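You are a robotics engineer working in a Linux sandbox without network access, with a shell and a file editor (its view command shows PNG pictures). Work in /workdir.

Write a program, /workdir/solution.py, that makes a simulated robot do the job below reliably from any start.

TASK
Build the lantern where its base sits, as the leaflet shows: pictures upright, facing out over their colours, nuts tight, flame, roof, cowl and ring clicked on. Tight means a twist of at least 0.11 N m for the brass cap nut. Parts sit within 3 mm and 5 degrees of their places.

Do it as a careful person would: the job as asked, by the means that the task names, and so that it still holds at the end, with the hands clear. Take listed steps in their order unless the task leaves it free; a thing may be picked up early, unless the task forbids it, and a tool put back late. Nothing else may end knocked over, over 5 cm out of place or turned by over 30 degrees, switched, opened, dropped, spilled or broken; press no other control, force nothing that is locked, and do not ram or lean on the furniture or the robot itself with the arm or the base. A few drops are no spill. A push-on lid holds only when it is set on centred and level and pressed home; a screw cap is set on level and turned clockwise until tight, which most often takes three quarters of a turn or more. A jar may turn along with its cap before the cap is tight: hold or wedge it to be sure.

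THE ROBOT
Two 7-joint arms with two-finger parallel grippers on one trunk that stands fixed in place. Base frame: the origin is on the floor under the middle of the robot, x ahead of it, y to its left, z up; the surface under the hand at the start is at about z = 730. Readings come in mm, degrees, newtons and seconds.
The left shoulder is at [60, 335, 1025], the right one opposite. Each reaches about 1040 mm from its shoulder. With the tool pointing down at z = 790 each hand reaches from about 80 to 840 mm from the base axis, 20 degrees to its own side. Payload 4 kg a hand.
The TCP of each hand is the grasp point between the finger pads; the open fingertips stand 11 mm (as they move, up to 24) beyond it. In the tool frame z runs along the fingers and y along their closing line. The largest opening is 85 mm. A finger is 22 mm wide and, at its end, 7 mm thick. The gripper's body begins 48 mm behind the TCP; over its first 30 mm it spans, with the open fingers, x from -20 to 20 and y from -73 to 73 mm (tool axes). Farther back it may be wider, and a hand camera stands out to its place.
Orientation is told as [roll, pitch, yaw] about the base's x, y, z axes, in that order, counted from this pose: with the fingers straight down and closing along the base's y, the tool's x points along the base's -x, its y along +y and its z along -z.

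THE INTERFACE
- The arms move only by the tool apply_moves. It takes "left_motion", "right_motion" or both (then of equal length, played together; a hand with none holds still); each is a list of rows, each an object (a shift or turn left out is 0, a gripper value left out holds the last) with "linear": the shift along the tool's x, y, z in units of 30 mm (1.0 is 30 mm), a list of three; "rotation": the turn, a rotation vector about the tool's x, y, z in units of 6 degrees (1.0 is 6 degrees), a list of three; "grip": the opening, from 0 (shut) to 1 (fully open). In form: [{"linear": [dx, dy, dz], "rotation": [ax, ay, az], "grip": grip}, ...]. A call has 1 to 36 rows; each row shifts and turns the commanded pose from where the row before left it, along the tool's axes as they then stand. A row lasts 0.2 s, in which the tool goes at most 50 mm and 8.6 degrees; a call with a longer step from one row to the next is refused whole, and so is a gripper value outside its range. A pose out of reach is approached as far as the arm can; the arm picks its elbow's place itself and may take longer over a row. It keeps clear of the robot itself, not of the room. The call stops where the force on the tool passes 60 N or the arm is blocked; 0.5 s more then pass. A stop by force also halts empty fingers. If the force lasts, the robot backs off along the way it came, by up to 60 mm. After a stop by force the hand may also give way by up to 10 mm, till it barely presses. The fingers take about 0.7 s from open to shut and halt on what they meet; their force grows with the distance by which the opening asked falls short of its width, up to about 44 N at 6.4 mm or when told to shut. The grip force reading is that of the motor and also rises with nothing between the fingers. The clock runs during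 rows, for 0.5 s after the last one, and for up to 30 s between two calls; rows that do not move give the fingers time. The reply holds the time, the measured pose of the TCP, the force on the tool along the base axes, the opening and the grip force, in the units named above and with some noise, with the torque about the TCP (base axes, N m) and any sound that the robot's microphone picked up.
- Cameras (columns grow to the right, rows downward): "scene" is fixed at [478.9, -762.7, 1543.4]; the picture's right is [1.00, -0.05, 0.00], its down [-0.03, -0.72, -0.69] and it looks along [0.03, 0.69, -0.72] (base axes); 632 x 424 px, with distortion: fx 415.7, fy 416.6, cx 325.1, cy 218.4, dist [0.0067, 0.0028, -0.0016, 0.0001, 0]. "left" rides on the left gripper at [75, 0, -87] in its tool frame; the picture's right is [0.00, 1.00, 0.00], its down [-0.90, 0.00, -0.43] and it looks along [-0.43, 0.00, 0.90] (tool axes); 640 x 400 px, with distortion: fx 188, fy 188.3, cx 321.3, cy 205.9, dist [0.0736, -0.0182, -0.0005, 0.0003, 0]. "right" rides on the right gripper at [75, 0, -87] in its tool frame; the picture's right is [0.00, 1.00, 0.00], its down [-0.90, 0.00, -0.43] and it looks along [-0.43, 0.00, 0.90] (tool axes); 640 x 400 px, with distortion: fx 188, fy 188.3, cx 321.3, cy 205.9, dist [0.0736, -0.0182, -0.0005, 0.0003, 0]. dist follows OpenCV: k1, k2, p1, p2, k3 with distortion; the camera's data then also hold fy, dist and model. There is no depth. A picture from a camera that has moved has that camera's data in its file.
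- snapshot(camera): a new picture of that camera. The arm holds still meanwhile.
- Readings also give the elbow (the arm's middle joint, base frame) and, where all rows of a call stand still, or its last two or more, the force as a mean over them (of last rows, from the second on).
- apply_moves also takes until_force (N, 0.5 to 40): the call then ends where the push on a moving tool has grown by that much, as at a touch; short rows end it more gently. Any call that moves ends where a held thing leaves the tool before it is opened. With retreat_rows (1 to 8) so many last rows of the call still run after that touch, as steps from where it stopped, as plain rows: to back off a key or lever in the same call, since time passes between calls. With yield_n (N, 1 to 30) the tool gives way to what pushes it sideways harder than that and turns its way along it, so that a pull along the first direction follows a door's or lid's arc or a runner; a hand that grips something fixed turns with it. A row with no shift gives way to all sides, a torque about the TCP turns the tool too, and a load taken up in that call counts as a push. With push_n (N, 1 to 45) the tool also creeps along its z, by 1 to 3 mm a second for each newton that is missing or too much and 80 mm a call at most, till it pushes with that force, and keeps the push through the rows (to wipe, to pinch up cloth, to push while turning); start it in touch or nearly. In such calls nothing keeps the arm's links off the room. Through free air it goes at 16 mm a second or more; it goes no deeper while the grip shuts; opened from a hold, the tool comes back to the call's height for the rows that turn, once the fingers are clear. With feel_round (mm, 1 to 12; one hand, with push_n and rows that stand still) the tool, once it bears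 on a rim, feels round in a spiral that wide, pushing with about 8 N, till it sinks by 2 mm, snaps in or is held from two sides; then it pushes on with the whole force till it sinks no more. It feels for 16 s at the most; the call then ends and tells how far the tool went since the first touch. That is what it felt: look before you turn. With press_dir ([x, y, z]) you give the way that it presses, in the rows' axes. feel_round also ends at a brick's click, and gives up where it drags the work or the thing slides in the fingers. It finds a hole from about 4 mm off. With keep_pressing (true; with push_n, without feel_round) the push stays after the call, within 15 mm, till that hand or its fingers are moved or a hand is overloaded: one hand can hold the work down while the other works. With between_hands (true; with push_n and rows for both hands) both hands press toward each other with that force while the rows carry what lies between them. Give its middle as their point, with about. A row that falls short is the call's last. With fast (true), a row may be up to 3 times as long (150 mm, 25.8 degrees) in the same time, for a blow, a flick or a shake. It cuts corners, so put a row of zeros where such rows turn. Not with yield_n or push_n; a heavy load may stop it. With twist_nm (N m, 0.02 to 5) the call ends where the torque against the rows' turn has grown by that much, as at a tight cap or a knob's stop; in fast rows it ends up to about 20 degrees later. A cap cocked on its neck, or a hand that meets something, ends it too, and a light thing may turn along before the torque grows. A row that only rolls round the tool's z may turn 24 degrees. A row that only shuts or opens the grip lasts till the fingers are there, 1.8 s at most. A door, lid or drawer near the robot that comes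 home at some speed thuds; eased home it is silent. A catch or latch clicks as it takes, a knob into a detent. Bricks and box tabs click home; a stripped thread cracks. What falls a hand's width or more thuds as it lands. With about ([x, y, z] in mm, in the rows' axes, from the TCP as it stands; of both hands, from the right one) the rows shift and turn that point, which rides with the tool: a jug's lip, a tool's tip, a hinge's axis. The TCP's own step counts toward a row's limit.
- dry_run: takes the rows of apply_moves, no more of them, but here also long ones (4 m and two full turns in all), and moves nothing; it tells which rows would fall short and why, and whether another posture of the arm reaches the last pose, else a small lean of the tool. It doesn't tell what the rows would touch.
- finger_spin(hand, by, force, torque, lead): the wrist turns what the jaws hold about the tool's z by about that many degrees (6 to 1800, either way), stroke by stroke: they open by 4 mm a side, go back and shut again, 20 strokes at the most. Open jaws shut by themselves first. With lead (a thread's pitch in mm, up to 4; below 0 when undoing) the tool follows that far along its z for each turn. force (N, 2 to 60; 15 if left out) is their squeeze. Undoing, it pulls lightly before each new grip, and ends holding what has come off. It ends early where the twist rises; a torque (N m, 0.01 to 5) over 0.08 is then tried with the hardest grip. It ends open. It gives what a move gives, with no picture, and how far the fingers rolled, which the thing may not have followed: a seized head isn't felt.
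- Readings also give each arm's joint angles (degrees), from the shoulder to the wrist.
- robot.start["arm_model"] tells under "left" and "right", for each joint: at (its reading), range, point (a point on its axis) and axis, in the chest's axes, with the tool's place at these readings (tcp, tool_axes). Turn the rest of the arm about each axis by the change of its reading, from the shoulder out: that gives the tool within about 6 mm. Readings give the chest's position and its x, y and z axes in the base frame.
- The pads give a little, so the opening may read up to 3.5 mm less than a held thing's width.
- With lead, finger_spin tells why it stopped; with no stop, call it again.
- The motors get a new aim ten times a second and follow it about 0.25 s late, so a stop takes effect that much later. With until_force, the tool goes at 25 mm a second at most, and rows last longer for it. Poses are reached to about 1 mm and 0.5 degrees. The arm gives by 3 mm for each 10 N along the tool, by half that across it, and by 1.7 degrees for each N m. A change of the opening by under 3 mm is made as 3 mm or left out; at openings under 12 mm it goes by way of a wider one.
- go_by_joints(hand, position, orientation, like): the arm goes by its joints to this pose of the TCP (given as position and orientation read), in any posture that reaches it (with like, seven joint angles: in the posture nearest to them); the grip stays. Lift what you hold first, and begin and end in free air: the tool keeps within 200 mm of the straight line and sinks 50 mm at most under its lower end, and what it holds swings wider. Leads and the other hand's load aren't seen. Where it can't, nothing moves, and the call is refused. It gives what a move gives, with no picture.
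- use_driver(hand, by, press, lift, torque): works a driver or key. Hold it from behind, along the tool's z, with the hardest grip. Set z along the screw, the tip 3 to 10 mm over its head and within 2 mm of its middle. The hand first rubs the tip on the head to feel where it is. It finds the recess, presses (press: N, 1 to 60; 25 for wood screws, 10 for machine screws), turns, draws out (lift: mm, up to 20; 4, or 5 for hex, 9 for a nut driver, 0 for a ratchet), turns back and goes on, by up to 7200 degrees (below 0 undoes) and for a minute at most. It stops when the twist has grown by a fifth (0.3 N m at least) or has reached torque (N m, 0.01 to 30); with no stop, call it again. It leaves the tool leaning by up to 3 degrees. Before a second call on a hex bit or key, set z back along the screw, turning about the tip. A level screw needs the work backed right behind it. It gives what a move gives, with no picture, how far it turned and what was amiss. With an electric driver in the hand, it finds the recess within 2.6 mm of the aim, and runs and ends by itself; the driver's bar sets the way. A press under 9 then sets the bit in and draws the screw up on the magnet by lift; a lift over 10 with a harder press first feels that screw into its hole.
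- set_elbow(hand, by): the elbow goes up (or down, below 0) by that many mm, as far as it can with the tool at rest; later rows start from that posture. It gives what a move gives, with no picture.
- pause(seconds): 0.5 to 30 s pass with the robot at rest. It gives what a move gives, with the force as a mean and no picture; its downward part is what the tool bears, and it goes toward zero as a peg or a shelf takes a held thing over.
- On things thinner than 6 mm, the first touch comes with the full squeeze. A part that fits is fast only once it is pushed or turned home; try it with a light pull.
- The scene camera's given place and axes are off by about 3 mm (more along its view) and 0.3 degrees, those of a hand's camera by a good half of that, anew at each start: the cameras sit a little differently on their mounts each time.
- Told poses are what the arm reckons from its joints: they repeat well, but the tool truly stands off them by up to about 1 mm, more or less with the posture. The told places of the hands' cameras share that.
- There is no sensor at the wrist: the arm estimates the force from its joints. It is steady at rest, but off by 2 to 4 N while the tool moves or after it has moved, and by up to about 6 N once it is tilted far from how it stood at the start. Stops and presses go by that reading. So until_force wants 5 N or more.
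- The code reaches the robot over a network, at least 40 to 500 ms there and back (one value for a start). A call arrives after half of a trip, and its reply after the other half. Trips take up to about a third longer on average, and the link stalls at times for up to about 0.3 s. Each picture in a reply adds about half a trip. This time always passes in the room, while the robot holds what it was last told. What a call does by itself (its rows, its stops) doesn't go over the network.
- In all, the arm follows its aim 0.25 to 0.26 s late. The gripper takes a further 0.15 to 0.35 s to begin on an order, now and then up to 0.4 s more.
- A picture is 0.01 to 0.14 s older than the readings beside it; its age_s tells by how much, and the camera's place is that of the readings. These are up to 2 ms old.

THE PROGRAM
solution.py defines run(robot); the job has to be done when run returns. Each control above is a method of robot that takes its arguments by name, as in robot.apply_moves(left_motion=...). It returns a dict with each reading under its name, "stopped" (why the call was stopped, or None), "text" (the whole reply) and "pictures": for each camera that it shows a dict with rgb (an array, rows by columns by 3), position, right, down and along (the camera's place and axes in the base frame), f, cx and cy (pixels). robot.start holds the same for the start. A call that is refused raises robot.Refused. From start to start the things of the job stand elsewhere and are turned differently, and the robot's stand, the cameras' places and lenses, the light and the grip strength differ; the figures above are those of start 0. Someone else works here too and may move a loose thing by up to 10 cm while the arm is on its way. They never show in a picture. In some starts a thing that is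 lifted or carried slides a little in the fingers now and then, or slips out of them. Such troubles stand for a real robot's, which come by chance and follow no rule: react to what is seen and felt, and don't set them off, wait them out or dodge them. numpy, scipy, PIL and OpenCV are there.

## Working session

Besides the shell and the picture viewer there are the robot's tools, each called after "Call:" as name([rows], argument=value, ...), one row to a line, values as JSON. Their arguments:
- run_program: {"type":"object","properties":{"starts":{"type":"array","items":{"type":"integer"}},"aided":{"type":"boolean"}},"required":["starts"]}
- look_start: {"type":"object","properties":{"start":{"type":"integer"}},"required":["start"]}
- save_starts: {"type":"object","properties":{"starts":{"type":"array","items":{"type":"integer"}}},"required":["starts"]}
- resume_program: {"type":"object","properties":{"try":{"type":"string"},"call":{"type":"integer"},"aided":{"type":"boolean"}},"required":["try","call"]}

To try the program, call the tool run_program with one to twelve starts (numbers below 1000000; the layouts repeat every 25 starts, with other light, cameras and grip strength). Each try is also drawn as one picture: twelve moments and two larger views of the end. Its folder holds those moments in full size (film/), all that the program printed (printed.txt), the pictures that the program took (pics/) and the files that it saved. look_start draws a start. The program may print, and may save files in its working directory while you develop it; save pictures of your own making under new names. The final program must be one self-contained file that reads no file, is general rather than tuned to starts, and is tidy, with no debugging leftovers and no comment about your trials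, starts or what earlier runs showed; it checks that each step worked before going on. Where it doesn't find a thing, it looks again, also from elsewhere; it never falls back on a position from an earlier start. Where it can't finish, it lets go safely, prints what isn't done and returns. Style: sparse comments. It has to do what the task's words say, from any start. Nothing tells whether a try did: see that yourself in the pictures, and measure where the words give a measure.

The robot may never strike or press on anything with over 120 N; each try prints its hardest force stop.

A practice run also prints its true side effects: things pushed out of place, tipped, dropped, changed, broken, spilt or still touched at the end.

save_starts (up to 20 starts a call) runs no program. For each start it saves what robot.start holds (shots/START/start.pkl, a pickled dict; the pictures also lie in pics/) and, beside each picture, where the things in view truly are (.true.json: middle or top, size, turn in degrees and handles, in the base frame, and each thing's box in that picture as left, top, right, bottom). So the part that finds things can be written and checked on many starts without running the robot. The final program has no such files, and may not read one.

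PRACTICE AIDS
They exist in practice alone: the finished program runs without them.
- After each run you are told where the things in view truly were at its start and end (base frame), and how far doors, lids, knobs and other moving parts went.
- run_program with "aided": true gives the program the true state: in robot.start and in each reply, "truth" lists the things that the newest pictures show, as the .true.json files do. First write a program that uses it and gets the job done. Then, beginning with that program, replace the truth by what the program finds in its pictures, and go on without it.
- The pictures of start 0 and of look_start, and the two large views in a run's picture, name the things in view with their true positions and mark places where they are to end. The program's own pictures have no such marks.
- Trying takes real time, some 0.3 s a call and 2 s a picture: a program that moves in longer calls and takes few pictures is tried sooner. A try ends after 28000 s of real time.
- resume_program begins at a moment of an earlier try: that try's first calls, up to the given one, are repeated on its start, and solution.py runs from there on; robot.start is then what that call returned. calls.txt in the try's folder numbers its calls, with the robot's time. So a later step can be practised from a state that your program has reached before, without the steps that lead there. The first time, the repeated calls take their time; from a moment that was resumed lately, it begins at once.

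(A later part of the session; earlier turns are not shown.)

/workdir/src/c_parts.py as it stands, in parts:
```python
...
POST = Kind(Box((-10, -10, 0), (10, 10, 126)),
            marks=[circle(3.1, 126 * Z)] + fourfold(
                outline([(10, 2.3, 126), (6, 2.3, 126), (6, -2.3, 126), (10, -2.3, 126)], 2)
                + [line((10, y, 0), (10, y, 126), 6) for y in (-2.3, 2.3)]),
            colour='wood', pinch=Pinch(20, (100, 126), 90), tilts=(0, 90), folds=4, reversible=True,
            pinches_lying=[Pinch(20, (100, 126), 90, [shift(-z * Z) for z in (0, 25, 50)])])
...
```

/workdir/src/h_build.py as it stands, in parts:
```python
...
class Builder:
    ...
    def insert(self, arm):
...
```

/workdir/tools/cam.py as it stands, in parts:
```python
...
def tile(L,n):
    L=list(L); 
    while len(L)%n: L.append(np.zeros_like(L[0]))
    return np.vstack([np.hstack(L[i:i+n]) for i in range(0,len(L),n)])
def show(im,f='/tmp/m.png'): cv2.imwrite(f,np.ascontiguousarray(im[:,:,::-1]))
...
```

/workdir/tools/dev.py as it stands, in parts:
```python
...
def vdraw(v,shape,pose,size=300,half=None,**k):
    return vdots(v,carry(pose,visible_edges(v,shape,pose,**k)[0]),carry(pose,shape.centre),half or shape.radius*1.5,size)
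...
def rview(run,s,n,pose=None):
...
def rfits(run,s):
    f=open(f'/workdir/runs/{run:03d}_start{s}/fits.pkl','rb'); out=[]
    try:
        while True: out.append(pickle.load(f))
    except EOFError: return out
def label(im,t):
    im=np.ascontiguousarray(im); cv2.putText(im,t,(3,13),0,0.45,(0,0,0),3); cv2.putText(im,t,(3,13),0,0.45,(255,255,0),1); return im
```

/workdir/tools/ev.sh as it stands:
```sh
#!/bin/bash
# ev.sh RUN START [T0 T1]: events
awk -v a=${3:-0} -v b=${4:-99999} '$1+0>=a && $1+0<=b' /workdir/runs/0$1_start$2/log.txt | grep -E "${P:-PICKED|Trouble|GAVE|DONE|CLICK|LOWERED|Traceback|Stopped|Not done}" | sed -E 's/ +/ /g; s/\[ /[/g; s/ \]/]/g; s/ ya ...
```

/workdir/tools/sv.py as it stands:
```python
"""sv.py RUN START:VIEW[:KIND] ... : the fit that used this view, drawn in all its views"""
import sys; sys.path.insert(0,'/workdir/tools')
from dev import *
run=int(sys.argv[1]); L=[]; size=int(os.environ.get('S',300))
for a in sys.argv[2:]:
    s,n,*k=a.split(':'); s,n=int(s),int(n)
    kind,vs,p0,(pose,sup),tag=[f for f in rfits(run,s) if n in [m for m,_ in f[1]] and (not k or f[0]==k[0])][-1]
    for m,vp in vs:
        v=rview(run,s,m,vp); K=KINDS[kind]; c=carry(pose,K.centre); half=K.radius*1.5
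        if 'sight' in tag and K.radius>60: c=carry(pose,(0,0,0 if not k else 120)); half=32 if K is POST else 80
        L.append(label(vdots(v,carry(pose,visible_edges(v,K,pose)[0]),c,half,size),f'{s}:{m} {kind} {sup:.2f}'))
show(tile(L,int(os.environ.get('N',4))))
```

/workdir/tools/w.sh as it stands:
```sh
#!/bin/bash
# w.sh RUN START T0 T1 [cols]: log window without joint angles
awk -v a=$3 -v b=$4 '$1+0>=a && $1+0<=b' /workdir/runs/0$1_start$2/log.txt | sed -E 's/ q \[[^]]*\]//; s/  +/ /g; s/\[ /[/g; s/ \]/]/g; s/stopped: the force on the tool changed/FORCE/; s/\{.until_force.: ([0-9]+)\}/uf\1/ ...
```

```bash
cd /workdir && P="PICKED|Trouble|GAVE|DONE|LOWERED|SIGHT|held|fit POST|LOCATED" C=170 tools/ev.sh 18 311 700 1400 | head -120
```

```text
 706.6 held POST [75, 76] sup 0.46 d [0.4 -0.1 0.2] rot [0. -0. -0.] off [-0.3 -0.1 -0.] [-0.3 0.2 0.1] cpu 1
 706.6 SIGHT post part [715. -79.7 925.2] t0.2@129 seat [715. -79.6 750.4] t0.0@0 yaw 0.1/-0.0 
 726.8 LOWERED post proud 0.5 
 729.9 fit POST [77, 78] sup 0.60 d [0.3 -0.5 -0.] rot [0. -0.3 0.5] -> [715.1 -80.2 750.3] t0.3@-179 off
 729.9 DONE post  
 739.1 fit POST [79] sup 0.50 d [-0.7 0.2 -0.] rot [0.2 -0. -0.6] -> [759.2 190.5 738.3] t0.2@-105 off
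 747.7 PICKED post left cost 1.1 open 38 lean 18->18 
 756.5 held POST [80, 81] sup 0.55 d [1. -0.5 -0.] rot [-0.1 -0.1 -0.1] off [-0.1 -0.4 0.2] [0.2 0.2 0.1] cpu 1
 756.5 SIGHT post part [716.3 29.4 924.2] t0.0@23 seat [715. 30.7 750.1] t0.0@0 yaw -0.2/-0.0 
 779.1 LOWERED post proud 4.4 
 798.4 LOWERED post proud 4.4 
 799.4 held POST [82, 83] sup 0.43 d [-1.2 0.4 -0.] rot [0.2 0.4 -0.] off [-0.2 -0.1 0.1] [-0.3 -0. -0.1] cpu 1
 799.4 SIGHT post part [716. 29.9 754.5] t0.3@-101 seat [715. 30.4 750.3] t0.0@0 yaw -0.1/-0.0 
 803.7 LOWERED post proud 4.2 
 811.4 held POST [84, 85] sup 0.51 d [-1.4 0.1 -0.] rot [0.1 0.7 -0.1] off [-0.5 -0.7 0.3] [-0.6 -0.2 -0.1] cpu 1
 811.4 SIGHT post part [716.2 29.2 903.] t0.6@-29 seat [715.3 31. 750.] t0.0@0 yaw -0.2/-0.0 
 831.1 LOWERED post proud 4.1 
 849.8 LOWERED post proud 4.0 
 850.7 held POST [86, 87] sup 0.47 d [-0.2 0.3 -0.] rot [0.1 0.2 0.] off [-0.4 -1.3 -0.3] [-0.8 -0.9 0.1] cpu 2
 850.7 SIGHT post part [715.1 31.6 754.] t0.6@109 seat [715.2 31.6 750.6] t0.0@0 yaw -0.9/-0.0 
 850.7 LOWERED post proud 3.4 
 857.0 fit POST [88, 89] sup 0.47 d [0.8 0.2 -0.6] rot [-0.7 0. 0.5] -> [715.6 30.5 749.7] t0.7@87 off
 857.0 DONE post  
 865.4 fit POST [90] sup 0.53 d [-0.6 -0. -0.] rot [0.1 -0.1 -0.3] -> [759.3 250.3 738.3] t0.1@-138 off
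 876.3 PICKED post left cost 1.1 open 38 lean 18->18 
 887.9 held POST [91, 92] sup 0.48 d [-0.1 -0.7 0.1] rot [-0.1 0. -0.] off [-0.1 0.4 0.] [-0.4 0.4 0.3] cpu 1
 887.9 SIGHT post part [605.8 -81.5 924.1] t0.3@-11 seat [604.9 -80. 750.3] t0.0@0 yaw -89.7/-90.0 
 908.2 LOWERED post proud -0.1 
 911.7 fit POST [93, 94] sup 0.57 d [0.3 -0.8 -0.3] rot [-0.1 -0.2 0.] -> [605.1 -80.4 750.1] t0.2@156 off
 911.7 DONE post  
 922.1 fit POST [95] sup 0.54 d [-1. -0. -0.] rot [0.1 -0. -0.2] -> [758.9 310.3 738.3] t0.1@-115 off
 931.8 PICKED post left cost 0.7 open 38 lean 9->9 
 943.7 held POST [96, 97] sup 0.53 d [0.7 -0.2 0.1] rot [-0.1 -0.3 0.1] off [-0.1 -0. 0.1] [-0.1 0.3 0.2] cpu 1
 943.7 SIGHT post part [605.3 30.1 923.9] t0.4@-156 seat [604.9 30.4 750.3] t0.0@0 yaw -0.2/-0.0 
 963.9 LOWERED post proud 0.2 
 967.0 fit POST [98, 99] sup 0.51 d [0.5 0.2 -0.3] rot [0.2 -0.5 1.8] -> [605.4 30.6 750.1] t0.5@-153 off
 967.0 DONE post  
 987.3 PICKED flower panel left cost 0.9 open 21 lean 18->18 
 998.4 fit POST [101, 102] sup 0.28 d [0.6 -0.4 0.] rot [-0.2 0. -3.9] -> [715.4 29.9 750.4] t0.2@83 off [-0.5 -0. 0.3] [-0.1 0.5 0.2]
 998.4 fit POST [101, 102] sup 0.53 d [-0. 0.1 -0.] rot [-0. 0.1 -1.2] -> [604.8 30.5 750.3] t0.1@5 off [-0.5 -0. 0.3] [-0.1 0.5 0.2]
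 998.4 held PANEL [101, 102] sup 0.51 d [2.1 0.3 0.2] rot [0. -0.7 0.] off [-0.5 -0. 0.3] [-0.1 0.5 0.2] cpu 1
 998.4 SIGHT flower panel part [661.5 31.1 906.7] t0.6@163 seat [660.7 30.6 758.] t0.0@0 yaw -0.1/0.4 
1011.7 LOWERED flower panel proud 114.0 
1015.0 fit POST [103, 104] sup 0.27 d [-1. 0.5 -0.1] rot [-0.1 0.1 0.2] -> [713.9 30.8 750.3] t0.1@21 off [-0.6 -0.5 0.5] [-0.8 0.3 0.3]
1015.0 fit POST [103, 104] sup 0.52 d [0. 0.1 0.] rot [-0.1 0.1 -0.2] -> [604.8 30.5 750.4] t0.1@47 off [-0.6 -0.5 0.5] [-0.8 0.3 0.3]
1015.0 held PANEL [103, 104] sup 0.25 d [0.7 -0.1 -0.] rot [0. -0. -0.1] off [-0.6 -0.5 0.5] [-0.8 0.3 0.3] cpu 2
1015.0 SIGHT flower panel part [659.1 33.2 881.8] t1.1@-18 seat [660.2 31.2 757.8] t0.0@0 yaw 0.4/0.2 
1029.2 LOWERED flower panel proud 113.5 
1032.5 fit POST [105, 106] sup 0.30 d [-0.4 0.3 -0.] rot [-0. 0.2 0.4] -> [714.4 30.6 750.3] t0.2@8 off [-0.5 0.2 0.3] [-1.2 0.6 0.5]
1032.5 fit POST [105, 106] sup 0.52 d [0.2 -0. 0.] rot [-0. 0.1 -0.3] -> [605. 30.4 750.3] t0.1@30 off [-0.5 0.2 0.3] [-1.2 0.6 0.5]
1032.5 held PANEL [105, 106] sup 0.25 d [0.2 -0. 0.] rot [0. -0.2 -0.1] off [-0.5 0.2 0.3] [-1.2 0.6 0.5] cpu 2
1032.5 SIGHT flower panel part [661.6 31.1 882.1] t0.8@163 seat [660.5 30.4 758.] t0.0@0 yaw 0.0/0.1 
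1051.9 LOWERED flower panel proud 98.5 
1054.8 fit POST [107, 108] sup 0.62 d [0.2 0.3 0.] rot [0.2 -0.2 0.3] -> [715. 30.7 750.4] t0.3@-131 off [-0.9 -0.7 0.6] [-0.9 -0.2 0.3]
1054.8 fit POST [107, 108] sup 0.56 d [-0.3 0. -0.] rot [-0. 0. -1.] -> [604.6 30.4 750.3] t0.0@18 off [-0.9 -0.7 0.6] [-0.9 -0.2 0.3]
1054.8 held PANEL [107, 108] sup 0.40 d [2.8 0. -7.9] rot [0.3 -0.9 0.1] off [-0.9 -0.7 0.6] [-0.9 -0.2 0.3] cpu 5
1054.8 SIGHT flower panel part [662.4 31.2 874.6] t1.0@-146 seat [660.5 30.9 757.7] t0.0@0 yaw -0.0/-0.1 
1071.7 LOWERED flower panel proud 105.0 
1075.1 fit POST [109, 110] sup 0.63 d [-0.3 -0.1 0.] rot [0.1 -0. -0.1] -> [714.5 30.2 750.4] t0.1@-114 off [-0.8 -0.6 0.4] [-1.2 -0.2 0.2]
1075.1 fit POST [109, 110] sup 0.55 d [-0.2 0. -0.] rot [0. -0. -1.5] -> [604.6 30.4 750.3] t0.0@-115 off [-0.8 -0.6 0.4] [-1.2 -0.2 0.2]
1075.1 held PANEL [109, 110] sup 0.26 d [0.6 -0.1 0.] rot [-0.1 -0.2 0.] off [-0.8 -0.6 0.4] [-1.2 -0.2 0.2] cpu 2
1075.1 SIGHT flower panel part [661.4 30.2 882.6] t0.3@140 seat [660.3 30.7 758.] t0.0@0 yaw -0.3/-0.0 
1090.8 LOWERED flower panel proud 105.3 
1093.2 fit POST [111, 112] sup 0.63 d [-0.5 -0.2 0.] rot [0.1 0.1 -0.1] -> [714.3 30.1 750.4] t0.1@-30 off [-1.1 -0.7 0.5] [-1.3 -0.2 0.2]
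1093.2 fit POST [111, 112] sup 0.56 d [-0.2 0. -0.] rot [0. 0. -1.4] -> [604.6 30.4 750.3] t0.0@-83 off [-1.1 -0.7 0.5] [-1.3 -0.2 0.2]
1093.2 held PANEL [111, 112] sup 0.34 d [0.4 0.1 -0.] rot [0. -0.2 -0.1] off [-1.1 -0.7 0.5] [-1.3 -0.2 0.2] cpu 2
1093.2 SIGHT flower panel part [661.5 30.9 882.4] t0.3@-23 seat [660.7 30.8 757.9] t0.0@0 yaw -0.2/-0.1 
1107.3 LOWERED flower panel proud 104.7 
1110.0 fit POST [113, 114] sup 0.63 d [-0.2 0. 0.] rot [0.2 -0.1 0.3] -> [714.6 30.4 750.4] t0.2@-117 off [-1.1 -0.7 0.5] [-1.3 -0.1 0.2]
1110.0 fit POST [113, 114] sup 0.59 d [-0.2 0. -0.] rot [0. -0. -1.4] -> [604.6 30.4 750.3] t0.0@-101 off [-1.1 -0.7 0.5] [-1.3 -0.1 0.2]
1110.0 held PANEL [113, 114] sup 0.29 d [1.1 0.4 0.] rot [0.1 -0.3 -0.1] off [-1.1 -0.7 0.5] [-1.3 -0.1 0.2] cpu 2
1110.0 SIGHT flower panel part [661.7 30.8 882.] t0.4@-174 seat [660.6 30.7 757.9] t0.0@0 yaw -0.1/-0.1 
1120.4 LOWERED flower panel proud 104.4 
1123.1 fit POST [115, 116] sup 0.63 d [-0.2 -0.1 0.1] rot [0.2 -0.1 -0.1] -> [714.6 30.2 750.4] t0.2@-128 off [-1.2 -0.8 0.4] [-1.3 -0.1 0.1]
1123.1 fit POST [115, 116] sup 0.54 d [-0.2 0. -0.] rot [0. -0. -1.4] -> [604.7 30.4 750.3] t0.0@-154 off [-1.2 -0.8 0.4] [-1.3 -0.1 0.1]
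1123.1 held PANEL [115, 116] sup 0.36 d [0.7 -0.3 0.] rot [-0.1 -0.1 -0.3] off [-1.2 -0.8 0.4] [-1.3 -0.1 0.1] cpu 2
1123.1 SIGHT flower panel part [662.4 31.8 882.2] t0.5@165 seat [660.7 30.8 757.9] t0.0@0 yaw -0.6/-0.2 
1136.9 LOWERED flower panel proud 104.6 
1138.7 Trouble: the flower panel does not go home.
1178.0 LOCATED flower panel [665.3 125.9 796.1] cpu 3 
1196.8 PICKED flower panel left cost 1.0 open 21 lean 9->9 
1207.6 fit POST [121, 122] sup 0.56 d [-0.3 -0. 0.1] rot [0.2 -0. 0.2] -> [714.5 30.3 750.4] t0.2@-101 off [-1.1 -0.7 0.4] [-1.3 -0. 0.1]
1207.6 fit POST [121, 122] sup 0.54 d [-0.4 0.2 0.] rot [0.2 0.1 -0.6] -> [604.5 30.6 750.4] t0.2@-70 off [-1.1 -0.7 0.4] [-1.3 -0. 0.1]
1207.6 held PANEL [121, 122] sup 0.34 d [1.7 0.3 0.2] rot [0.2 -0.1 -0.1] off [-1.1 -0.7 0.4] [-1.3 -0. 0.1] cpu 2
1207.6 SIGHT flower panel part [660.4 30.3 906.6] t0.4@-157 seat [660.6 30.7 757.9] t0.0@0 yaw -0.3/-0.2 
1224.3 LOWERED flower panel proud 137.3 
1226.4 fit POST [123, 124] sup 0.57 d [-0.2 -0.1 0.1] rot [0.2 -0.1 -0.] -> [714.6 30.2 750.4] t0.2@-119 off [-1.1 -1.1 0.5] [-1.4 -0.1 0.1]
1226.4 fit POST [123, 124] sup 0.51 d [-0.3 0.3 0.] rot [0.1 0. -0.2] -> [604.5 30.6 750.3] t0.1@-83 off [-1.1 -1.1 0.5] [-1.4 -0.1 0.1]
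1226.4 held PANEL [123, 124] sup 0.36 d [0.7 0.1 0.1] rot [0.1 -0.1 -0.1] off [-1.1 -1.1 0.5] [-1.4 -0.1 0.1] cpu 2
1226.4 SIGHT flower panel part [661.8 32. 902.1] t0.4@-101 seat [660.6 31.2 757.8] t0.0@0 yaw -0.2/-0.3 
1245.1 LOWERED flower panel proud 137.4 
1248.1 fit POST [125, 126] sup 0.57 d [-0.3 -0.1 0.1] rot [0.2 -0.1 0.] -> [714.6 30.2 750.4] t0.2@-108 off [-1.2 -0.9 0.2] [-1.4 0. 0.1]
1248.1 fit POST [125, 126] sup 0.54 d [-0.3 0.6 0.] rot [0.3 0. 0.2] -> [604.5 31. 750.3] t0.3@-85 off [-1.2 -0.9 0.2] [-1.4 0. 0.1]
1248.1 held PANEL [125, 126] sup 0.33 d [1.9 0.3 0.1] rot [0. -0.1 0.] off [-1.2 -0.9 0.2] [-1.4 0. 0.1] cpu 2
1248.1 SIGHT flower panel part [662.3 31. 901.9] t0.2@96 seat [660.7 31. 758.2] t0.0@0 yaw -0.5/-0.4 
1264.4 LOWERED flower panel proud 136.3 
1266.5 fit POST [127, 128] sup 0.59 d [-0.3 -0.1 0.1] rot [0.2 -0.1 0.3] -> [714.5 30.3 750.5] t0.2@-105 off [-1.3 -0.7 0.6] [-1.4 0. 0.1]
1266.5 fit POST [127, 128] sup 0.54 d [-0.1 0.5 0.] rot [0.2 -0. -0.4] -> [604.7 30.8 750.3] t0.2@-99 off [-1.3 -0.7 0.6] [-1.4 0. 0.1]
1266.5 held PANEL [127, 128] sup 0.36 d [3.3 -0.4 -0.1] rot [-0.1 -0.4 -0.1] off [-1.3 -0.7 0.6] [-1.4 0. 0.1] cpu 2
1266.5 SIGHT flower panel part [665.2 31.4 901.] t0.6@-175 seat [660.8 30.7 757.8] t0.0@0 yaw -1.0/-0.3 
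1280.3 LOWERED flower panel proud 135.8 
1282.4 fit POST [129, 130] sup 0.58 d [-0.2 -0.1 0.1] rot [0.2 -0. -0.1] -> [714.6 30.3 750.4] t0.2@-102 off [-1.1 -0.8 0.2] [-1.4 -0.1 0.2]
1282.4 fit POST [129, 130] sup 0.52 d [-0.4 0.4 0.1] rot [0.3 0.1 -0.1] -> [604.4 30.8 750.4] t0.3@-79 off [-1.1 -0.8 0.2] [-1.4 -0.1 0.2]
1282.4 held PANEL [129, 130] sup 0.39 d [0.2 -0.2 0.] rot [-0.2 0.1 0.] off [-1.1 -0.8 0.2] [-1.4 -0.1 0.2] cpu 2
1282.4 SIGHT flower panel part [661. 30. 900.3] t0.4@95 seat [660.6 30.8 758.1] t0.0@0 yaw -0.1/-0.2 
1299.7 LOWERED flower panel proud 133.8 
1301.8 fit POST [131, 132] sup 0.58 d [-0.2 -0. 0.1] rot [0.1 -0.1 0.1] -> [714.6 30.3 750.4] t0.2@-114 off [-0.8 -0.4 0.3] [-1.4 -0. 0.1]
1301.8 fit POST [131, 132] sup 0.54 d [0.3 0.2 0.] rot [0.2 -0.2 -1.5] -> [605.1 30.6 750.4] t0.3@-133 off [-0.8 -0.4 0.3] [-1.4 -0. 0.1]
1301.8 held PANEL [131, 132] sup 0.30 d [-0.9 -0.1 -0.] rot [0.1 0.3 -0.1] off [-0.8 -0.4 0.3] [-1.4 -0. 0.1] cpu 2
1301.8 SIGHT flower panel part [660.4 31.6 898.6] t0.4@-2 seat [660.4 30.3 758.] t0.0@0 yaw -0.2/0.0 
1318.2 LOWERED flower panel proud 134.2 
1321.3 fit POST [133, 134] sup 0.57 d [-0.2 0.1 0.1] rot [0.3 0.1 -0.3] -> [714.6 30.4 750.4] t0.3@-71 off [-0.5 -1. 0.3] [-1.4 0. 0.2]
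1321.3 fit POST [133, 134] sup 0.51 d [-0.1 0.7 0.] rot [0.3 -0.1 -0.4] -> [604.7 31. 750.4] t0.4@-100 off [-0.5 -1. 0.3] [-1.4 0. 0.2]
1321.3 held PANEL [133, 134] sup 0.38 d [0.1 0.1 -0.] rot [0. 0.1 0.1] off [-0.5 -1. 0.3] [-1.4 0. 0.2] cpu 2
1321.3 SIGHT flower panel part [659.1 30.7 899.] t0.2@-9 seat [660.2 31. 758.1] t0.0@0 yaw 0.3/-0.2 
1335.5 LOWERED flower panel proud 134.1 
1338.5 fit POST [135, 136] sup 0.57 d [-0.2 -0. 0.] rot [0.2 -0. 0.2] -> [714.7 30.3 750.4] t0.2@-101 off [-0.9 -0.6 0.4] [-1.3 -0. 0.2]
1338.5 fit POST [135, 136] sup 0.55 d [0.2 0.2 0.] rot [0.2 -0.2 -1.2] -> [605. 30.6 750.4] t0.2@-137 off [-0.9 -0.6 0.4] [-1.3 -0. 0.2]
1338.5 held PANEL [135, 136] sup 0.36 d [-0.2 0. -0.] rot [0.1 0.2 -0.1] off [-0.9 -0.6 0.4] [-1.3 -0. 0.2] cpu 2
1338.5 SIGHT flower panel part [659.7 32.4 899.] t0.3@-15 seat [660.5 30.6 757.9] t0.0@0 yaw -0.7/-0.1 
```

```bash
cd /workdir && tools/w.sh 18 311 967 1056 170 | grep -v -E "fit POST|SIGHT"; S=400 N=4 OMP_NUM_THREADS=1 python tools/sv.py 18 311:101 311:103 311:107 311:115
```

```text
 967.0 l release 5 [603.6 30.1 914.7] [-0.1 8.5 -179.8] F [-1. 1.1 -0.7] g 30.0 0.2
 967.0 DONE post real 1501 
 974.0 r move 20 [449.7 -525.9 999.7] [0.1 -0.3 -179.9] F [0. -0.6 -1.] g 85.2 0.0
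 978.5 l move 18 [664.8 163.1 892.9] [-0.1 18.4 -89.7] F [-0.4 1.3 -0.2] g 21.1 0.0
 978.5 fit PANEL [100] sup 0.66 d [-0.4 -1. 0.] rot [0. 0.1 -0.] -> [664.5 164.3 738.3] t0.1@-22 off
 980.1 l pick 2 [664.6 161.8 876.3] [-0.1 18.4 -89.8] F [-1.2 0.8 -0.4] g 21.1 0.0
 981.8 l pick 4 uf7 [664.5 161.7 850.8] [-0.1 18.3 -89.8] F [-0.6 1.6 0.] g 21.1 0.1
 982.9 l pick 1 [664.5 161.5 848.2] [-0.1 18.3 -89.8] F [-1.1 0.9 -0.7] g 21.1 0.1
 984.0 l pick 2 [664.4 161.9 847.7] [-0.1 17.8 -90.3] F [-0.6 0.5 -0.5] g 21.1 0.0
 985.6 l pick 1 [664.5 161.8 847.8] [0. 17.8 -90.2] F [-0.4 0.4 -0.5] g 2.9 31.4
 987.3 l lift 5 [664.3 162.3 892.6] [-0.1 17.8 -90.3] F [-1.1 1.9 -2.] g 2.9 31.4
 987.3 PICKED flower panel left cost 0.9 open 21 lean 18->18 
 992.5 l move 21 [657.1 31.3 1015.9] [0.2 17.9 179.8] F [-0.6 1. -1.6] g 2.9 31.6
 997.5 r post_helper 19 [613. -50.7 900.5] [-0.2 59.6 -120.1] F [-0.1 -1.9 -0.3] g 85.2 0.0
 998.4 l sight 1 [657.1 31.1 1016.] [0.2 17.9 179.9] F [-0.3 0.7 -0.1] g 2.9 31.9
 998.4 held PANEL [101, 102] sup 0.51 d [2.1 0.3 0.2] rot [0. -0.7 0.] off [-0.5 -0. 0.3] [-0.1 0.5 0.2] cpu 1
1002.0 l insert 6 uf7 [657.2 30.9 993.8] [0.4 18. -179.6] F [-1.5 0.9 5.9] g 2.9 31.5
1003.1 l insert 2 [657.7 29.6 993.8] [0. 17.9 -179.5] F [-0.6 0.9 12.7] g 2.9 31.1
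1004.3 l insert 2 [657.6 29.7 993.4] [0. 17.9 -179.9] F [-2.5 1.9 17.1] g 2.9 31.7
1005.4 l insert 2 [656.4 29.8 992.1] [0.3 17.4 -179.7] F [-6.5 2.9 23.] g 2.9 31.7
1006.6 l insert 2 [655.9 29.1 990.2] [0. 17.3 -179.4] F [-7.7 2.4 26.1] g 2.9 32.0
1009.4 l lower 17 uf7 [654.9 30.4 981.5] [-0.3 15.9 -179.4] F [-3.6 1.5 2.7] g 2.9 32.0 stopped in row 10 (left hand): the force on the tool changed by as much as was ask
1011.7 l lower 12 uf7 [655. 31.1 981.4] [-0.1 16.1 -179.5] F [-3.2 2.1 0.] g 2.9 31.1 stopped in row 8 (left hand): the force on the tool changed by as much as was asked;
1011.7 LOWERED flower panel proud 114.0 
1013.1 l insert 3 uf12 [657.2 31.9 991.2] [-0.3 16.4 -179.6] F [0.7 0.6 -1.5] g 2.9 31.3
1014.0 l sight 1 [657.1 32.4 991.3] [-0.3 16.4 -179.6] F [0.4 0.3 -1.4] g 2.9 32.0
1015.0 l sight 1 [657.1 32.4 991.2] [-0.3 16.3 -179.6] F [0.4 0.3 -1.5] g 2.9 31.0
1015.0 held PANEL [103, 104] sup 0.25 d [0.7 -0.1 -0.] rot [0. -0. -0.1] off [-0.6 -0.5 0.5] [-0.8 0.3 0.3] cpu 2
1019.0 l insert 1 uf7 [658.1 33. 986.4] [-0.6 17.3 180.] F [-0.2 1.4 -0.5] g 2.9 32.0
1020.2 l insert 2 [657. 32.3 987.8] [0.1 17.3 -179.3] F [-0.6 3.5 -1.3] g 2.9 31.1
1021.3 l insert 2 [655.9 31.6 987.9] [-0.1 17.6 -179.4] F [0.1 3.6 -0.2] g 3.1 31.8
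1022.5 l insert 2 [656.4 31.2 988.3] [0. 17.4 -179.8] F [-0.5 5.4 -0.1] g 3.1 32.0
1023.6 l insert 2 [656.4 31.2 988.] [0. 17.5 -179.8] F [-0.4 5.5 0.1] g 3.1 31.8
1027.0 l lower 17 uf7 [656.6 32.1 980.9] [-0.3 17.9 -179.6] F [-0.6 4.3 -0.7] g 2.9 31.5 stopped in row 13 (left hand): the force on the tool changed by as much as was as
1029.2 l lower 11 uf7 [656.4 32. 980.6] [-0.2 18.3 -179.4] F [-0.7 2.1 1.2] g 2.9 31.4 stopped in row 8 (left hand): the force on the tool changed by as much as was asked
1029.2 LOWERED flower panel proud 113.5 
1030.6 l insert 3 uf12 [656.8 30.7 991.8] [0.4 17.9 -179.7] F [0.3 1.1 -0.6] g 2.9 31.9
1031.5 l sight 1 [656.5 31.4 991.3] [0.3 17.8 -179.7] F [-0.2 1.5 -0.6] g 2.9 31.6
1032.5 l sight 1 [656.5 31.4 991.4] [0.3 17.8 -179.7] F [-0.2 1.5 -0.6] g 2.9 31.1
1032.5 held PANEL [105, 106] sup 0.25 d [0.2 -0. 0.] rot [0. -0.2 -0.1] off [-0.5 0.2 0.3] [-1.2 0.6 0.5] cpu 2
1036.3 l insert 1 uf7 [657.5 30.5 990.9] [0.4 17. -179.9] F [0. 1.5 3.2] g 2.9 31.5
1037.5 l insert 2 [657.1 29.8 990.4] [0.1 17.2 180.] F [-1.4 1.5 5.6] g 2.9 31.7
1038.6 l insert 2 [656.8 30.2 990.2] [0.5 17.4 -179.4] F [-0.8 0.5 7.] g 2.9 32.0
1039.8 l insert 2 [656.6 30.1 990.1] [0.2 17.4 -179.6] F [-2. 1.5 10.4] g 2.9 31.6
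1040.9 l insert 2 [655.9 30.3 989.6] [0. 17.4 -179.9] F [-2.4 0.2 12.7] g 2.9 31.1
1045.0 l lower 17 uf7 [655.1 30.2 969.7] [-0.1 17.2 180.] F [-4.7 -0.5 12.] g 2.9 31.8
1046.3 l lower 19 uf7 [654.6 29.6 971.4] [-0.1 17.3 180.] F [-4.6 1.4 2.9] g 2.9 31.9 stopped in row 3 (left hand): the force on the tool changed by as much as was asked;
1047.8 l lower 19 uf7 [654.8 28.5 972.8] [0.2 17.9 -179.9] F [-3.1 1.4 3.1] g 2.9 31.3 stopped in row 3 (left hand): the force on the tool changed by as much as was asked
1049.2 l lower 20 uf7 [655.5 27.5 970.9] [0.7 17.5 179.7] F [0.5 -0.9 -1.2] g 2.9 31.3 stopped in row 3 (left hand): the force on the tool changed by as much as was asked
1050.6 l lower 19 uf7 [655.3 27.6 965.9] [0.4 17.1 179.4] F [-0.7 -0.8 -0.1] g 2.9 31.6 stopped in row 3 (left hand): the force on the tool changed by as much as was aske
1051.9 l lower 18 uf7 [655.3 27.5 965.9] [0.5 16.9 179.7] F [-1.1 -1.5 1.6] g 3.1 31.8 stopped in row 3 (left hand): the force on the tool changed by as much as was asked
1051.9 LOWERED flower panel proud 98.5 
1053.8 l insert 6 uf12 [655.8 30.3 992.] [-0.2 17. 180.] F [-0.4 1. -1.2] g 2.9 31.7
1054.8 l sight 1 [656. 30.5 991.8] [-0.2 17. -180.] F [-0.7 1.2 -1.4] g 2.9 31.9
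1054.8 held PANEL [107, 108] sup 0.40 d [2.8 0. -7.9] rot [0.3 -0.9 0.1] off [-0.9 -0.7 0.6] [-0.9 -0.2 0.3] cpu 5
```

View /tmp/m.png

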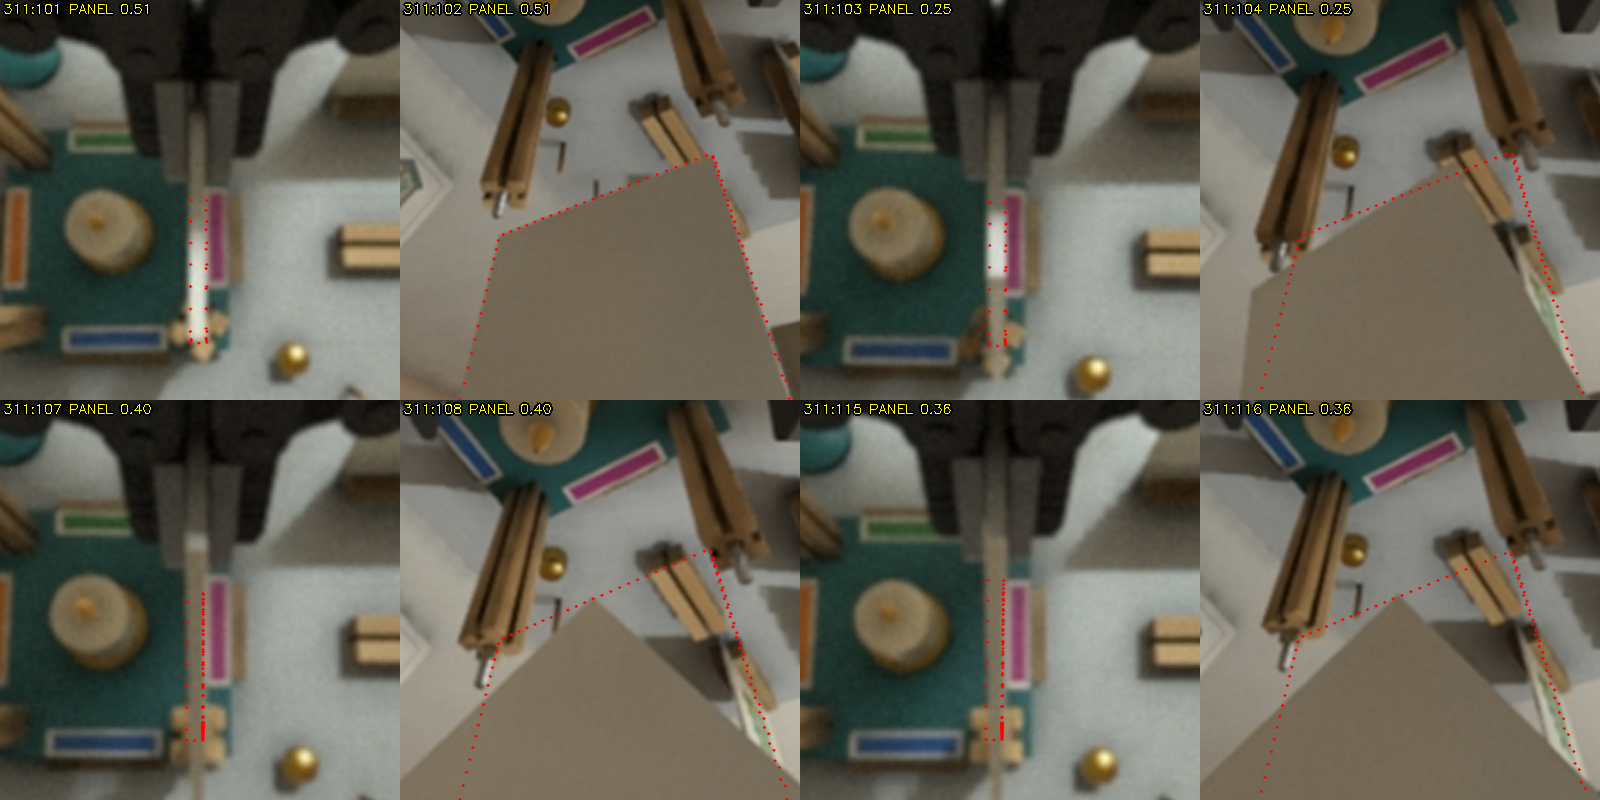

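```bash
cd /workdir && tools/w.sh 18 311 739 858 150 | grep -v -E "SIGHT"; cat > /tmp/a.py <<'E'
import sys; sys.path.insert(0,'/workdir/tools')
from dev import *
L=[]
for n in (80,82,86,88):
    kind,vs,p0,(pose,sup),tag=[f for f in rfits(18,311) if f[1][0][0]==n][-1]
    for m,vp in vs:
        v=rview(18,311,m,vp); L.append(label(vdraw(v,POST,pose,400,80),str(m)))
show(tile(L,4))
E
OMP_NUM_THREADS=1 python /tmp/a.py
```

```text
 739.1 l move 12 [757.7 190.1 903.7] [0.2 17.9 179.8] F [-0.6 0.9 -0.8] g 37.9 0.1
 739.1 fit POST [79] sup 0.50 d [-0.7 0.2 -0.] rot [0.2 -0. -0.6] -> [759.2 190.5 738.3] t0.2@-105 off
 740.6 l pick 2 [757.2 189.7 886.6] [0.2 18. 179.3] F [-0.6 0.4 -0.1] g 37.9 0.1
 742.4 l pick 4 uf7 [757.2 189.6 861.1] [0.2 18. 179.3] F [0.1 1.8 -0.8] g 37.9 0.0
 743.3 l pick 1 [757.6 189.6 858.9] [0.2 18. 179.3] F [0. 1.1 -0.6] g 37.9 0.0
 744.5 l pick 2 [756.6 190.8 859.1] [-0.3 17.9 179.1] F [-1.4 0.8 0.] g 37.9 0.1
 746.0 l pick 1 [756.5 190.7 858.9] [-0.3 17.9 179.1] F [-1.4 0.9 0.] g 19.9 36.3
 747.7 l lift 5 [757. 190.2 904.2] [-0.3 17.9 179.1] F [1. 1.3 -1.5] g 19.9 36.9
 747.7 PICKED post left cost 1.1 open 38 lean 18->18 
 750.9 l move 11 [713. 29.7 1044.7] [0. 17.9 179.8] F [0.5 -0.2 -0.5] g 19.9 37.0
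 755.6 r post_helper 18 [652.4 -80.1 940.9] [-0.4 59.6 -120.2] F [-0.3 -0.5 0.1] g 85.2 0.1
 756.5 l sight 1 [712.8 29.7 1044.8] [-0.1 17.9 179.8] F [0.6 1.1 -0.9] g 19.9 37.1
 756.5 held POST [80, 81] sup 0.55 d [1. -0.5 -0.] rot [-0.1 -0.1 -0.1] off [-0.1 -0.4 0.2] [0.2 0.2 0.1] cpu 1
 760.3 l insert 6 uf7 [712.3 30.7 1016.4] [-0.1 17.9 179.8] F [0.4 1.2 -1.] g 19.9 36.8
 761.4 l insert 2 [711. 30.6 1018.2] [0. 17.9 -179.7] F [0.3 0.5 -0.5] g 19.9 37.3
 762.6 l insert 2 [711. 30.6 1017.7] [-0.1 17.9 -179.7] F [0.3 0.6 -0.5] g 19.9 36.7
 763.7 l insert 2 [711.6 31.6 1017.4] [-0.6 17.8 179.6] F [0.4 1.1 -0.6] g 19.9 36.4
 764.9 l insert 2 [712. 30.7 1018.4] [0. 17.9 179.8] F [0.4 0.8 -1.4] g 19.9 36.6
 769.0 l lower 17 uf7 [711.2 30.9 998.5] [-0.1 17.9 179.8] F [0. 1.3 -0.9] g 19.9 36.7
 774.6 l lower 24 uf7 [711.2 30.9 879.5] [-0.1 17.9 179.7] F [0.6 0.3 -0.1] g 19.9 36.9
 777.0 l lower 8 uf7 [711.2 30.7 875.1] [-0.1 17.9 179.7] F [-0.1 1. -0.7] g 19.9 36.6 stopped in row 8 (left hand): the force on the tool changed by 
 779.1 l lower 5 uf7 [711.4 30.6 875.1] [-0.1 17.8 -179.8] F [-0.1 0.5 -0.3] g 19.9 36.4 stopped in row 5 (left hand): the force on the tool changed b
 779.1 LOWERED post proud 4.4 
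 796.4 l insert 2 {'push_n': 8, 'feel_round': 3} [712.8 29.7 875.1] [-0.2 18.3 179.9] F [-3.1 7.3 9.5] g 19.9 37.2 the left tool went since the first 
 798.4 l lower 5 uf7 [712.7 29.7 875.1] [-0.2 18.4 179.9] F [-1.8 2.1 0.3] g 19.9 36.8 stopped in row 5 (left hand): the force on the tool changed by 
 798.4 LOWERED post proud 4.4 
 799.4 l sight 1 [712.7 29.6 875.1] [-0.2 18.4 179.9] F [-1.5 2. -0.4] g 19.9 36.2
 799.4 held POST [82, 83] sup 0.43 d [-1.2 0.4 -0.] rot [0.2 0.4 -0.] off [-0.2 -0.1 0.1] [-0.3 -0. -0.1] cpu 1
 803.7 l lower 5 uf7 [712.7 29.6 875.1] [-0.2 18.5 179.9] F [-0.7 1.9 -0.6] g 19.9 36.6 stopped in row 5 (left hand): the force on the tool changed by
 803.7 LOWERED post proud 4.2 
 810.4 l insert 30 uf12 [714. 28.7 1023.8] [-0.2 18.5 179.9] F [-0.9 0.4 -0.5] g 19.9 36.2
 811.4 l sight 1 [714.1 28.7 1023.6] [-0.2 18.5 179.9] F [-0.9 0.4 -0.5] g 19.9 37.1
 811.4 held POST [84, 85] sup 0.51 d [-1.4 0.1 -0.] rot [0.1 0.7 -0.1] off [-0.5 -0.7 0.3] [-0.6 -0.2 -0.1] cpu 1
 814.5 l insert 2 uf7 [713.1 31.2 1019.7] [0.3 19.1 -180.] F [0.5 0.5 -1.4] g 19.9 36.7
 815.6 l insert 2 [712.5 30.5 1016.8] [-0.3 19. -179.7] F [0. 1.5 0.3] g 19.9 36.4
 816.8 l insert 2 [711.3 31.2 1017.7] [0.2 19. -180.] F [0. 0.5 0.1] g 19.9 36.7
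 817.9 l insert 2 [712.5 31.4 1017.3] [0.2 19. -179.4] F [-0.7 1.1 -1.2] g 19.9 36.7
 819.1 l insert 2 [711.7 31.3 1017.9] [0.2 19.1 -179.9] F [0.6 0.8 -0.6] g 19.9 36.7
 823.2 l lower 17 uf7 [712.2 31.2 997.8] [0.2 19. -179.9] F [0.1 1.8 0.1] g 19.9 36.9
 828.8 l lower 24 uf7 [711.7 31.2 880.9] [0.2 19. -180.] F [0. 1.2 -0.8] g 19.9 36.7
 831.1 l lower 8 uf7 [711.7 30. 874.7] [0.1 19. -180.] F [-0.2 1.5 5.9] g 19.9 37.1
 831.1 LOWERED post proud 4.1 
 848.0 l insert 2 {'push_n': 8, 'feel_round': 3} [711.4 32.9 874.6] [0.8 19.4 -179.6] F [2.4 -2.6 8.5] g 19.9 36.5 the left tool went since the first 
 849.8 l lower 5 uf7 [711.4 32.9 874.6] [0.9 19.3 179.6] F [0.6 -2.7 14.7] g 19.9 36.5
 849.8 LOWERED post proud 4.0 
 850.7 l sight 1 [711.3 32.9 874.6] [0.8 19.4 179.5] F [0.4 -2.7 14.6] g 19.9 36.9
 850.7 held POST [86, 87] sup 0.47 d [-0.2 0.3 -0.] rot [0.1 0.2 0.] off [-0.4 -1.3 -0.3] [-0.8 -0.9 0.1] cpu 2
 850.7 LOWERED post proud 3.4 
 855.3 l release 1 [711. 32.1 874.6] [0.7 19.4 179.5] F [0.2 1. 1.1] g 30.0 0.0
 857.0 l release 5 [709.5 37.9 905.2] [0.4 18.8 179.3] F [0.4 -2.4 -2.3] g 30.4 1.0
 857.0 fit POST [88, 89] sup 0.47 d [0.8 0.2 -0.6] rot [-0.7 0. 0.5] -> [715.6 30.5 749.7] t0.7@87 off
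 857.0 DONE post real 1340 
```

View /tmp/m.png

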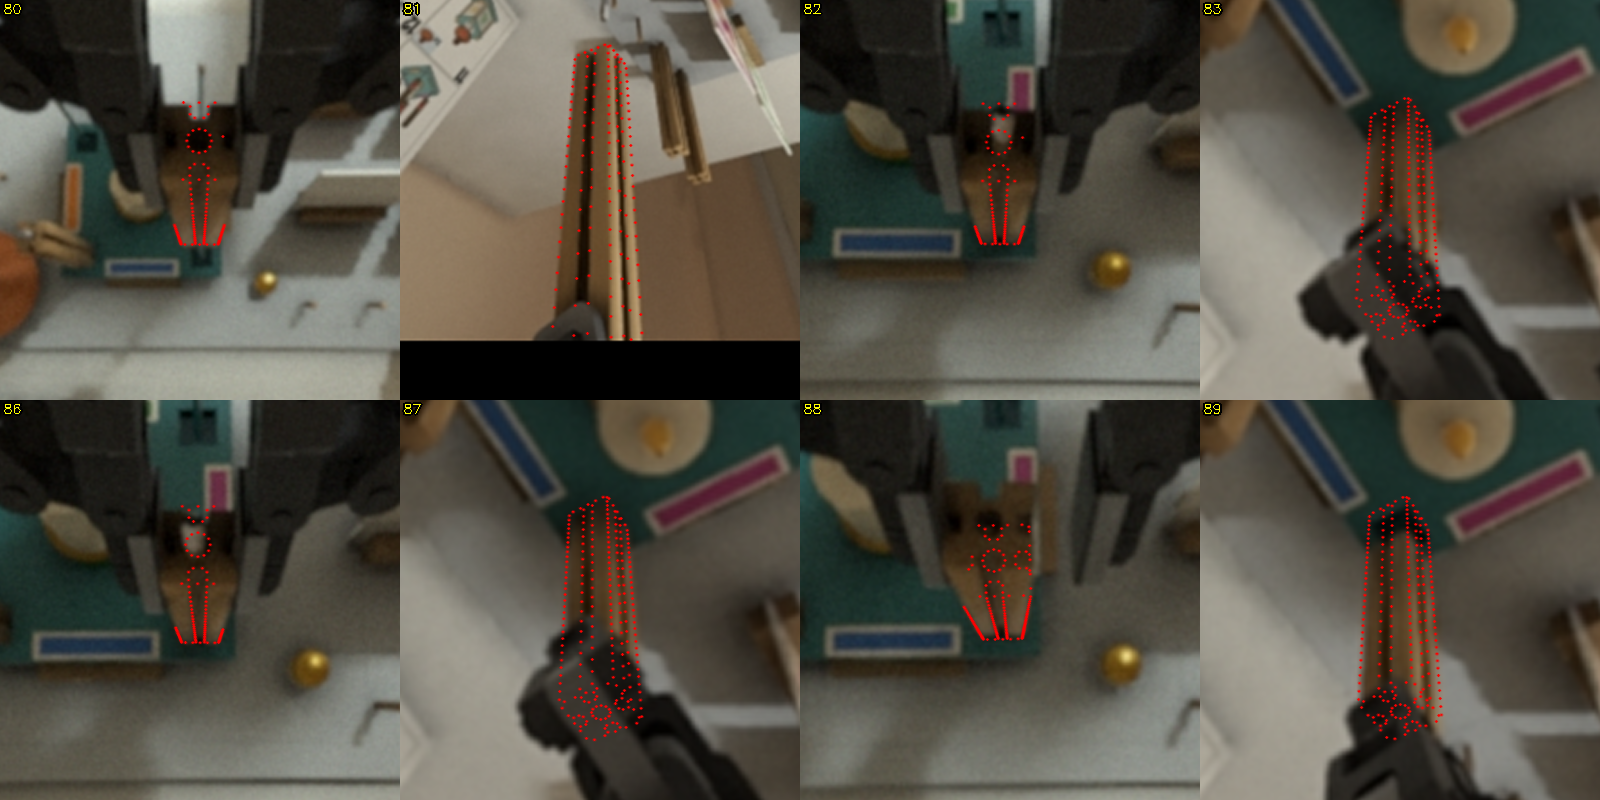

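```bash
cd /workdir && awk '$1+0>=828 && $1+0<=866' runs/018_start311/log.txt | grep -v -E "look|SIGHT|held|fit" | sed -E 's/  +/ /g; s/ M \[[^]]*\]//' | cut -c1-330; P="PICKED|Trouble|GAVE|DONE|LOWERED|held|LOCATED" C=130 tools/ev.sh 18 301 700 1250
```

```text
 828.8 l lower 24 {'until_force': 7} [711.7 31.2 880.9] [ 0.2 19. -180. ] F [ 0. 1.2 -0.8] g 19.9 36.7 q [ 12 58 -41 57 51 63 -53]
 831.1 l lower 8 {'until_force': 7} [711.7 30. 874.7] [ 0.1 19. -180. ] F [-0.2 1.5 5.9] g 19.9 37.1 q [ 13 59 -41 58 51 62 -53]
 831.1 LOWERED post proud 4.1 
 848.0 l insert 2 {'push_n': 8, 'feel_round': 3} [711.4 32.9 874.6] [ 0.8 19.4 -179.6] F [ 2.4 -2.6 8.5] g 19.9 36.5 q [ 13 57 -38 59 48 60 -53] the left tool went since the first touch: [-0.5, 2.8, 0.0]
 849.8 l lower 5 {'until_force': 7} [711.4 32.9 874.6] [ 0.9 19.3 179.6] F [ 0.6 -2.7 14.7] g 19.9 36.5 q [ 12 57 -38 59 48 60 -52]
 849.8 LOWERED post proud 4.0 
 850.7 l sight 1 [711.3 32.9 874.6] [ 0.8 19.4 179.5] F [ 0.4 -2.7 14.6] g 19.9 36.9 q [ 12 57 -38 59 48 60 -52]
 850.7 LOWERED post proud 3.4 
 855.3 l release 1 [711. 32.1 874.6] [ 0.7 19.4 179.5] F [0.2 1. 1.1] g 30.0 0.0 q [ 13 57 -38 59 48 60 -52]
 857.0 l release 5 [709.5 37.9 905.2] [ 0.4 18.8 179.3] F [ 0.4 -2.4 -2.3] g 30.4 1.0 q [ 12 55 -39 57 46 64 -49]
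 857.0 DONE post real 1340 
 862.5 r move 18 [ 449.9 -526.1 999.4] [ 0.2 -0.2 -179.8] F [ 0.1 -0.8 -0.3] g 85.2 0.1 q [-20 20 9 91 -3 69 30]
 865.4 l move 10 [759. 255.8 897.6] [ -0.5 17.4 179.1] F [-0.3 1.1 -0.2] g 38.4 0.1 q [-10 55 -42 60 44 60 -30]
 707.7 LOWERED post proud 23.6 
 726.2 LOWERED post proud 22.4 
 727.2 held POST [74, 75] sup 0.42 d [-2.2 0.1 -0.] rot [0.1 0.5 -0.1] off [-0.6 0.9 0.2] [-0.7 1. -0.3] cpu 2
 730.8 LOWERED post proud 22.7 
 737.6 held POST [76, 77] sup 0.49 d [-0.4 0.3 -0.] rot [0.1 0.2 -0.] off [-0.7 0.6 0.3] [-0.5 1.1 -0.5] cpu 1
 760.4 LOWERED post proud 22.4 
 779.0 LOWERED post proud 21.9 
 779.9 held POST [78, 79] sup 0.42 d [-0.8 -0.5 0.] rot [-0.1 0.1 -0.1] off [-0.8 0.6 0.3] [-0.7 1. -0.3] cpu 2
 785.4 LOWERED post proud 21.7 
 792.2 held POST [80, 81] sup 0.51 d [0.1 0.2 -0.] rot [0. -0. -0.1] off [-0.7 0.3 0.2] [-0.6 0.9 -0.4] cpu 1
 811.0 LOWERED post proud 21.8 
 829.9 LOWERED post proud 21.1 
 830.8 held POST [82, 83] sup 0.43 d [-0.1 0.4 0.] rot [0.2 0.3 -0.] off [-0.5 0.8 0.2] [-0.7 1.1 -0.1] cpu 2
 834.4 LOWERED post proud 21.1 
 842.4 held POST [84, 85] sup 0.54 d [0.5 0.3 -0.] rot [0.1 0.2 -0.1] off [-0.6 0.5 0.2] [-0.8 1.1 -0.] cpu 1
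 859.2 LOWERED post proud 21.2 
 877.9 LOWERED post proud 20.6 
 878.8 held POST [86, 87] sup 0.44 d [-2.4 -0.1 0.] rot [0. 0.8 -0.] off [-0.3 0.8 0.2] [-0.7 1.1 -0.1] cpu 2
 882.5 LOWERED post proud 20.7 
 890.4 held POST [88, 89] sup 0.52 d [-0.2 -0.2 -0.] rot [-0.1 0.3 0.] off [-0.6 0.7 0.2] [-0.9 1.2 -0.1] cpu 1
 909.1 LOWERED post proud 20.6 
 927.8 LOWERED post proud 20.4 
 929.6 held POST [90, 91] sup 0.47 d [-1.9 0.4 0.] rot [0.1 0.8 0.] off [-0.6 0.8 0.2] [-0.4 1.1 -0.3] cpu 2
 933.2 LOWERED post proud 20.3 
 941.1 held POST [92, 93] sup 0.53 d [0.8 -0.5 -0.] rot [-0.1 -0.2 0.1] off [-0.8 0.3 0.2] [-0.9 0.8 -0.5] cpu 1
 959.9 LOWERED post proud 20.0 
 980.1 LOWERED post proud 20.1 
 981.9 held POST [94, 95] sup 0.36 d [-1.7 0.1 -0.] rot [-0. 0.6 0.2] off [-0.7 0.7 -0.2] [-0.1 -0.8 -0.] cpu 3
 989.0 LOWERED post proud 19.6 
 996.1 held POST [96, 97] sup 0.57 d [0.2 0.3 0.] rot [0. 0.1 -0.1] off [-0.9 0.6 0.2] [-0.5 1.3 -0.6] cpu 1
1015.1 LOWERED post proud 19.8 
1033.7 LOWERED post proud 19.5 
1034.6 held POST [98, 99] sup 0.44 d [-1.7 -0.6 0.] rot [-0.2 0.4 0.] off [-0.7 1. 0.2] [-0.3 1.1 -0.4] cpu 1
1038.0 LOWERED post proud 19.7 
1046.0 held POST [100, 101] sup 0.54 d [0.5 0.2 0.] rot [-0. 0.1 -0.] off [-1. 0.5 0.3] [-0.4 1.2 -0.8] cpu 1
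1065.0 LOWERED post proud 19.3 
1083.6 LOWERED post proud 19.2 
1084.5 held POST [102, 103] sup 0.50 d [-0.1 0.8 0.] rot [0.2 0.2 -0.] off [-1. 0.9 0.3] [0.2 1.4 -0.7] cpu 1
1088.0 LOWERED post proud 19.3 
1094.1 Trouble: the post does not go home.
1216.8 LOCATED post [658.8 -1. 768.9] cpu 61 
```

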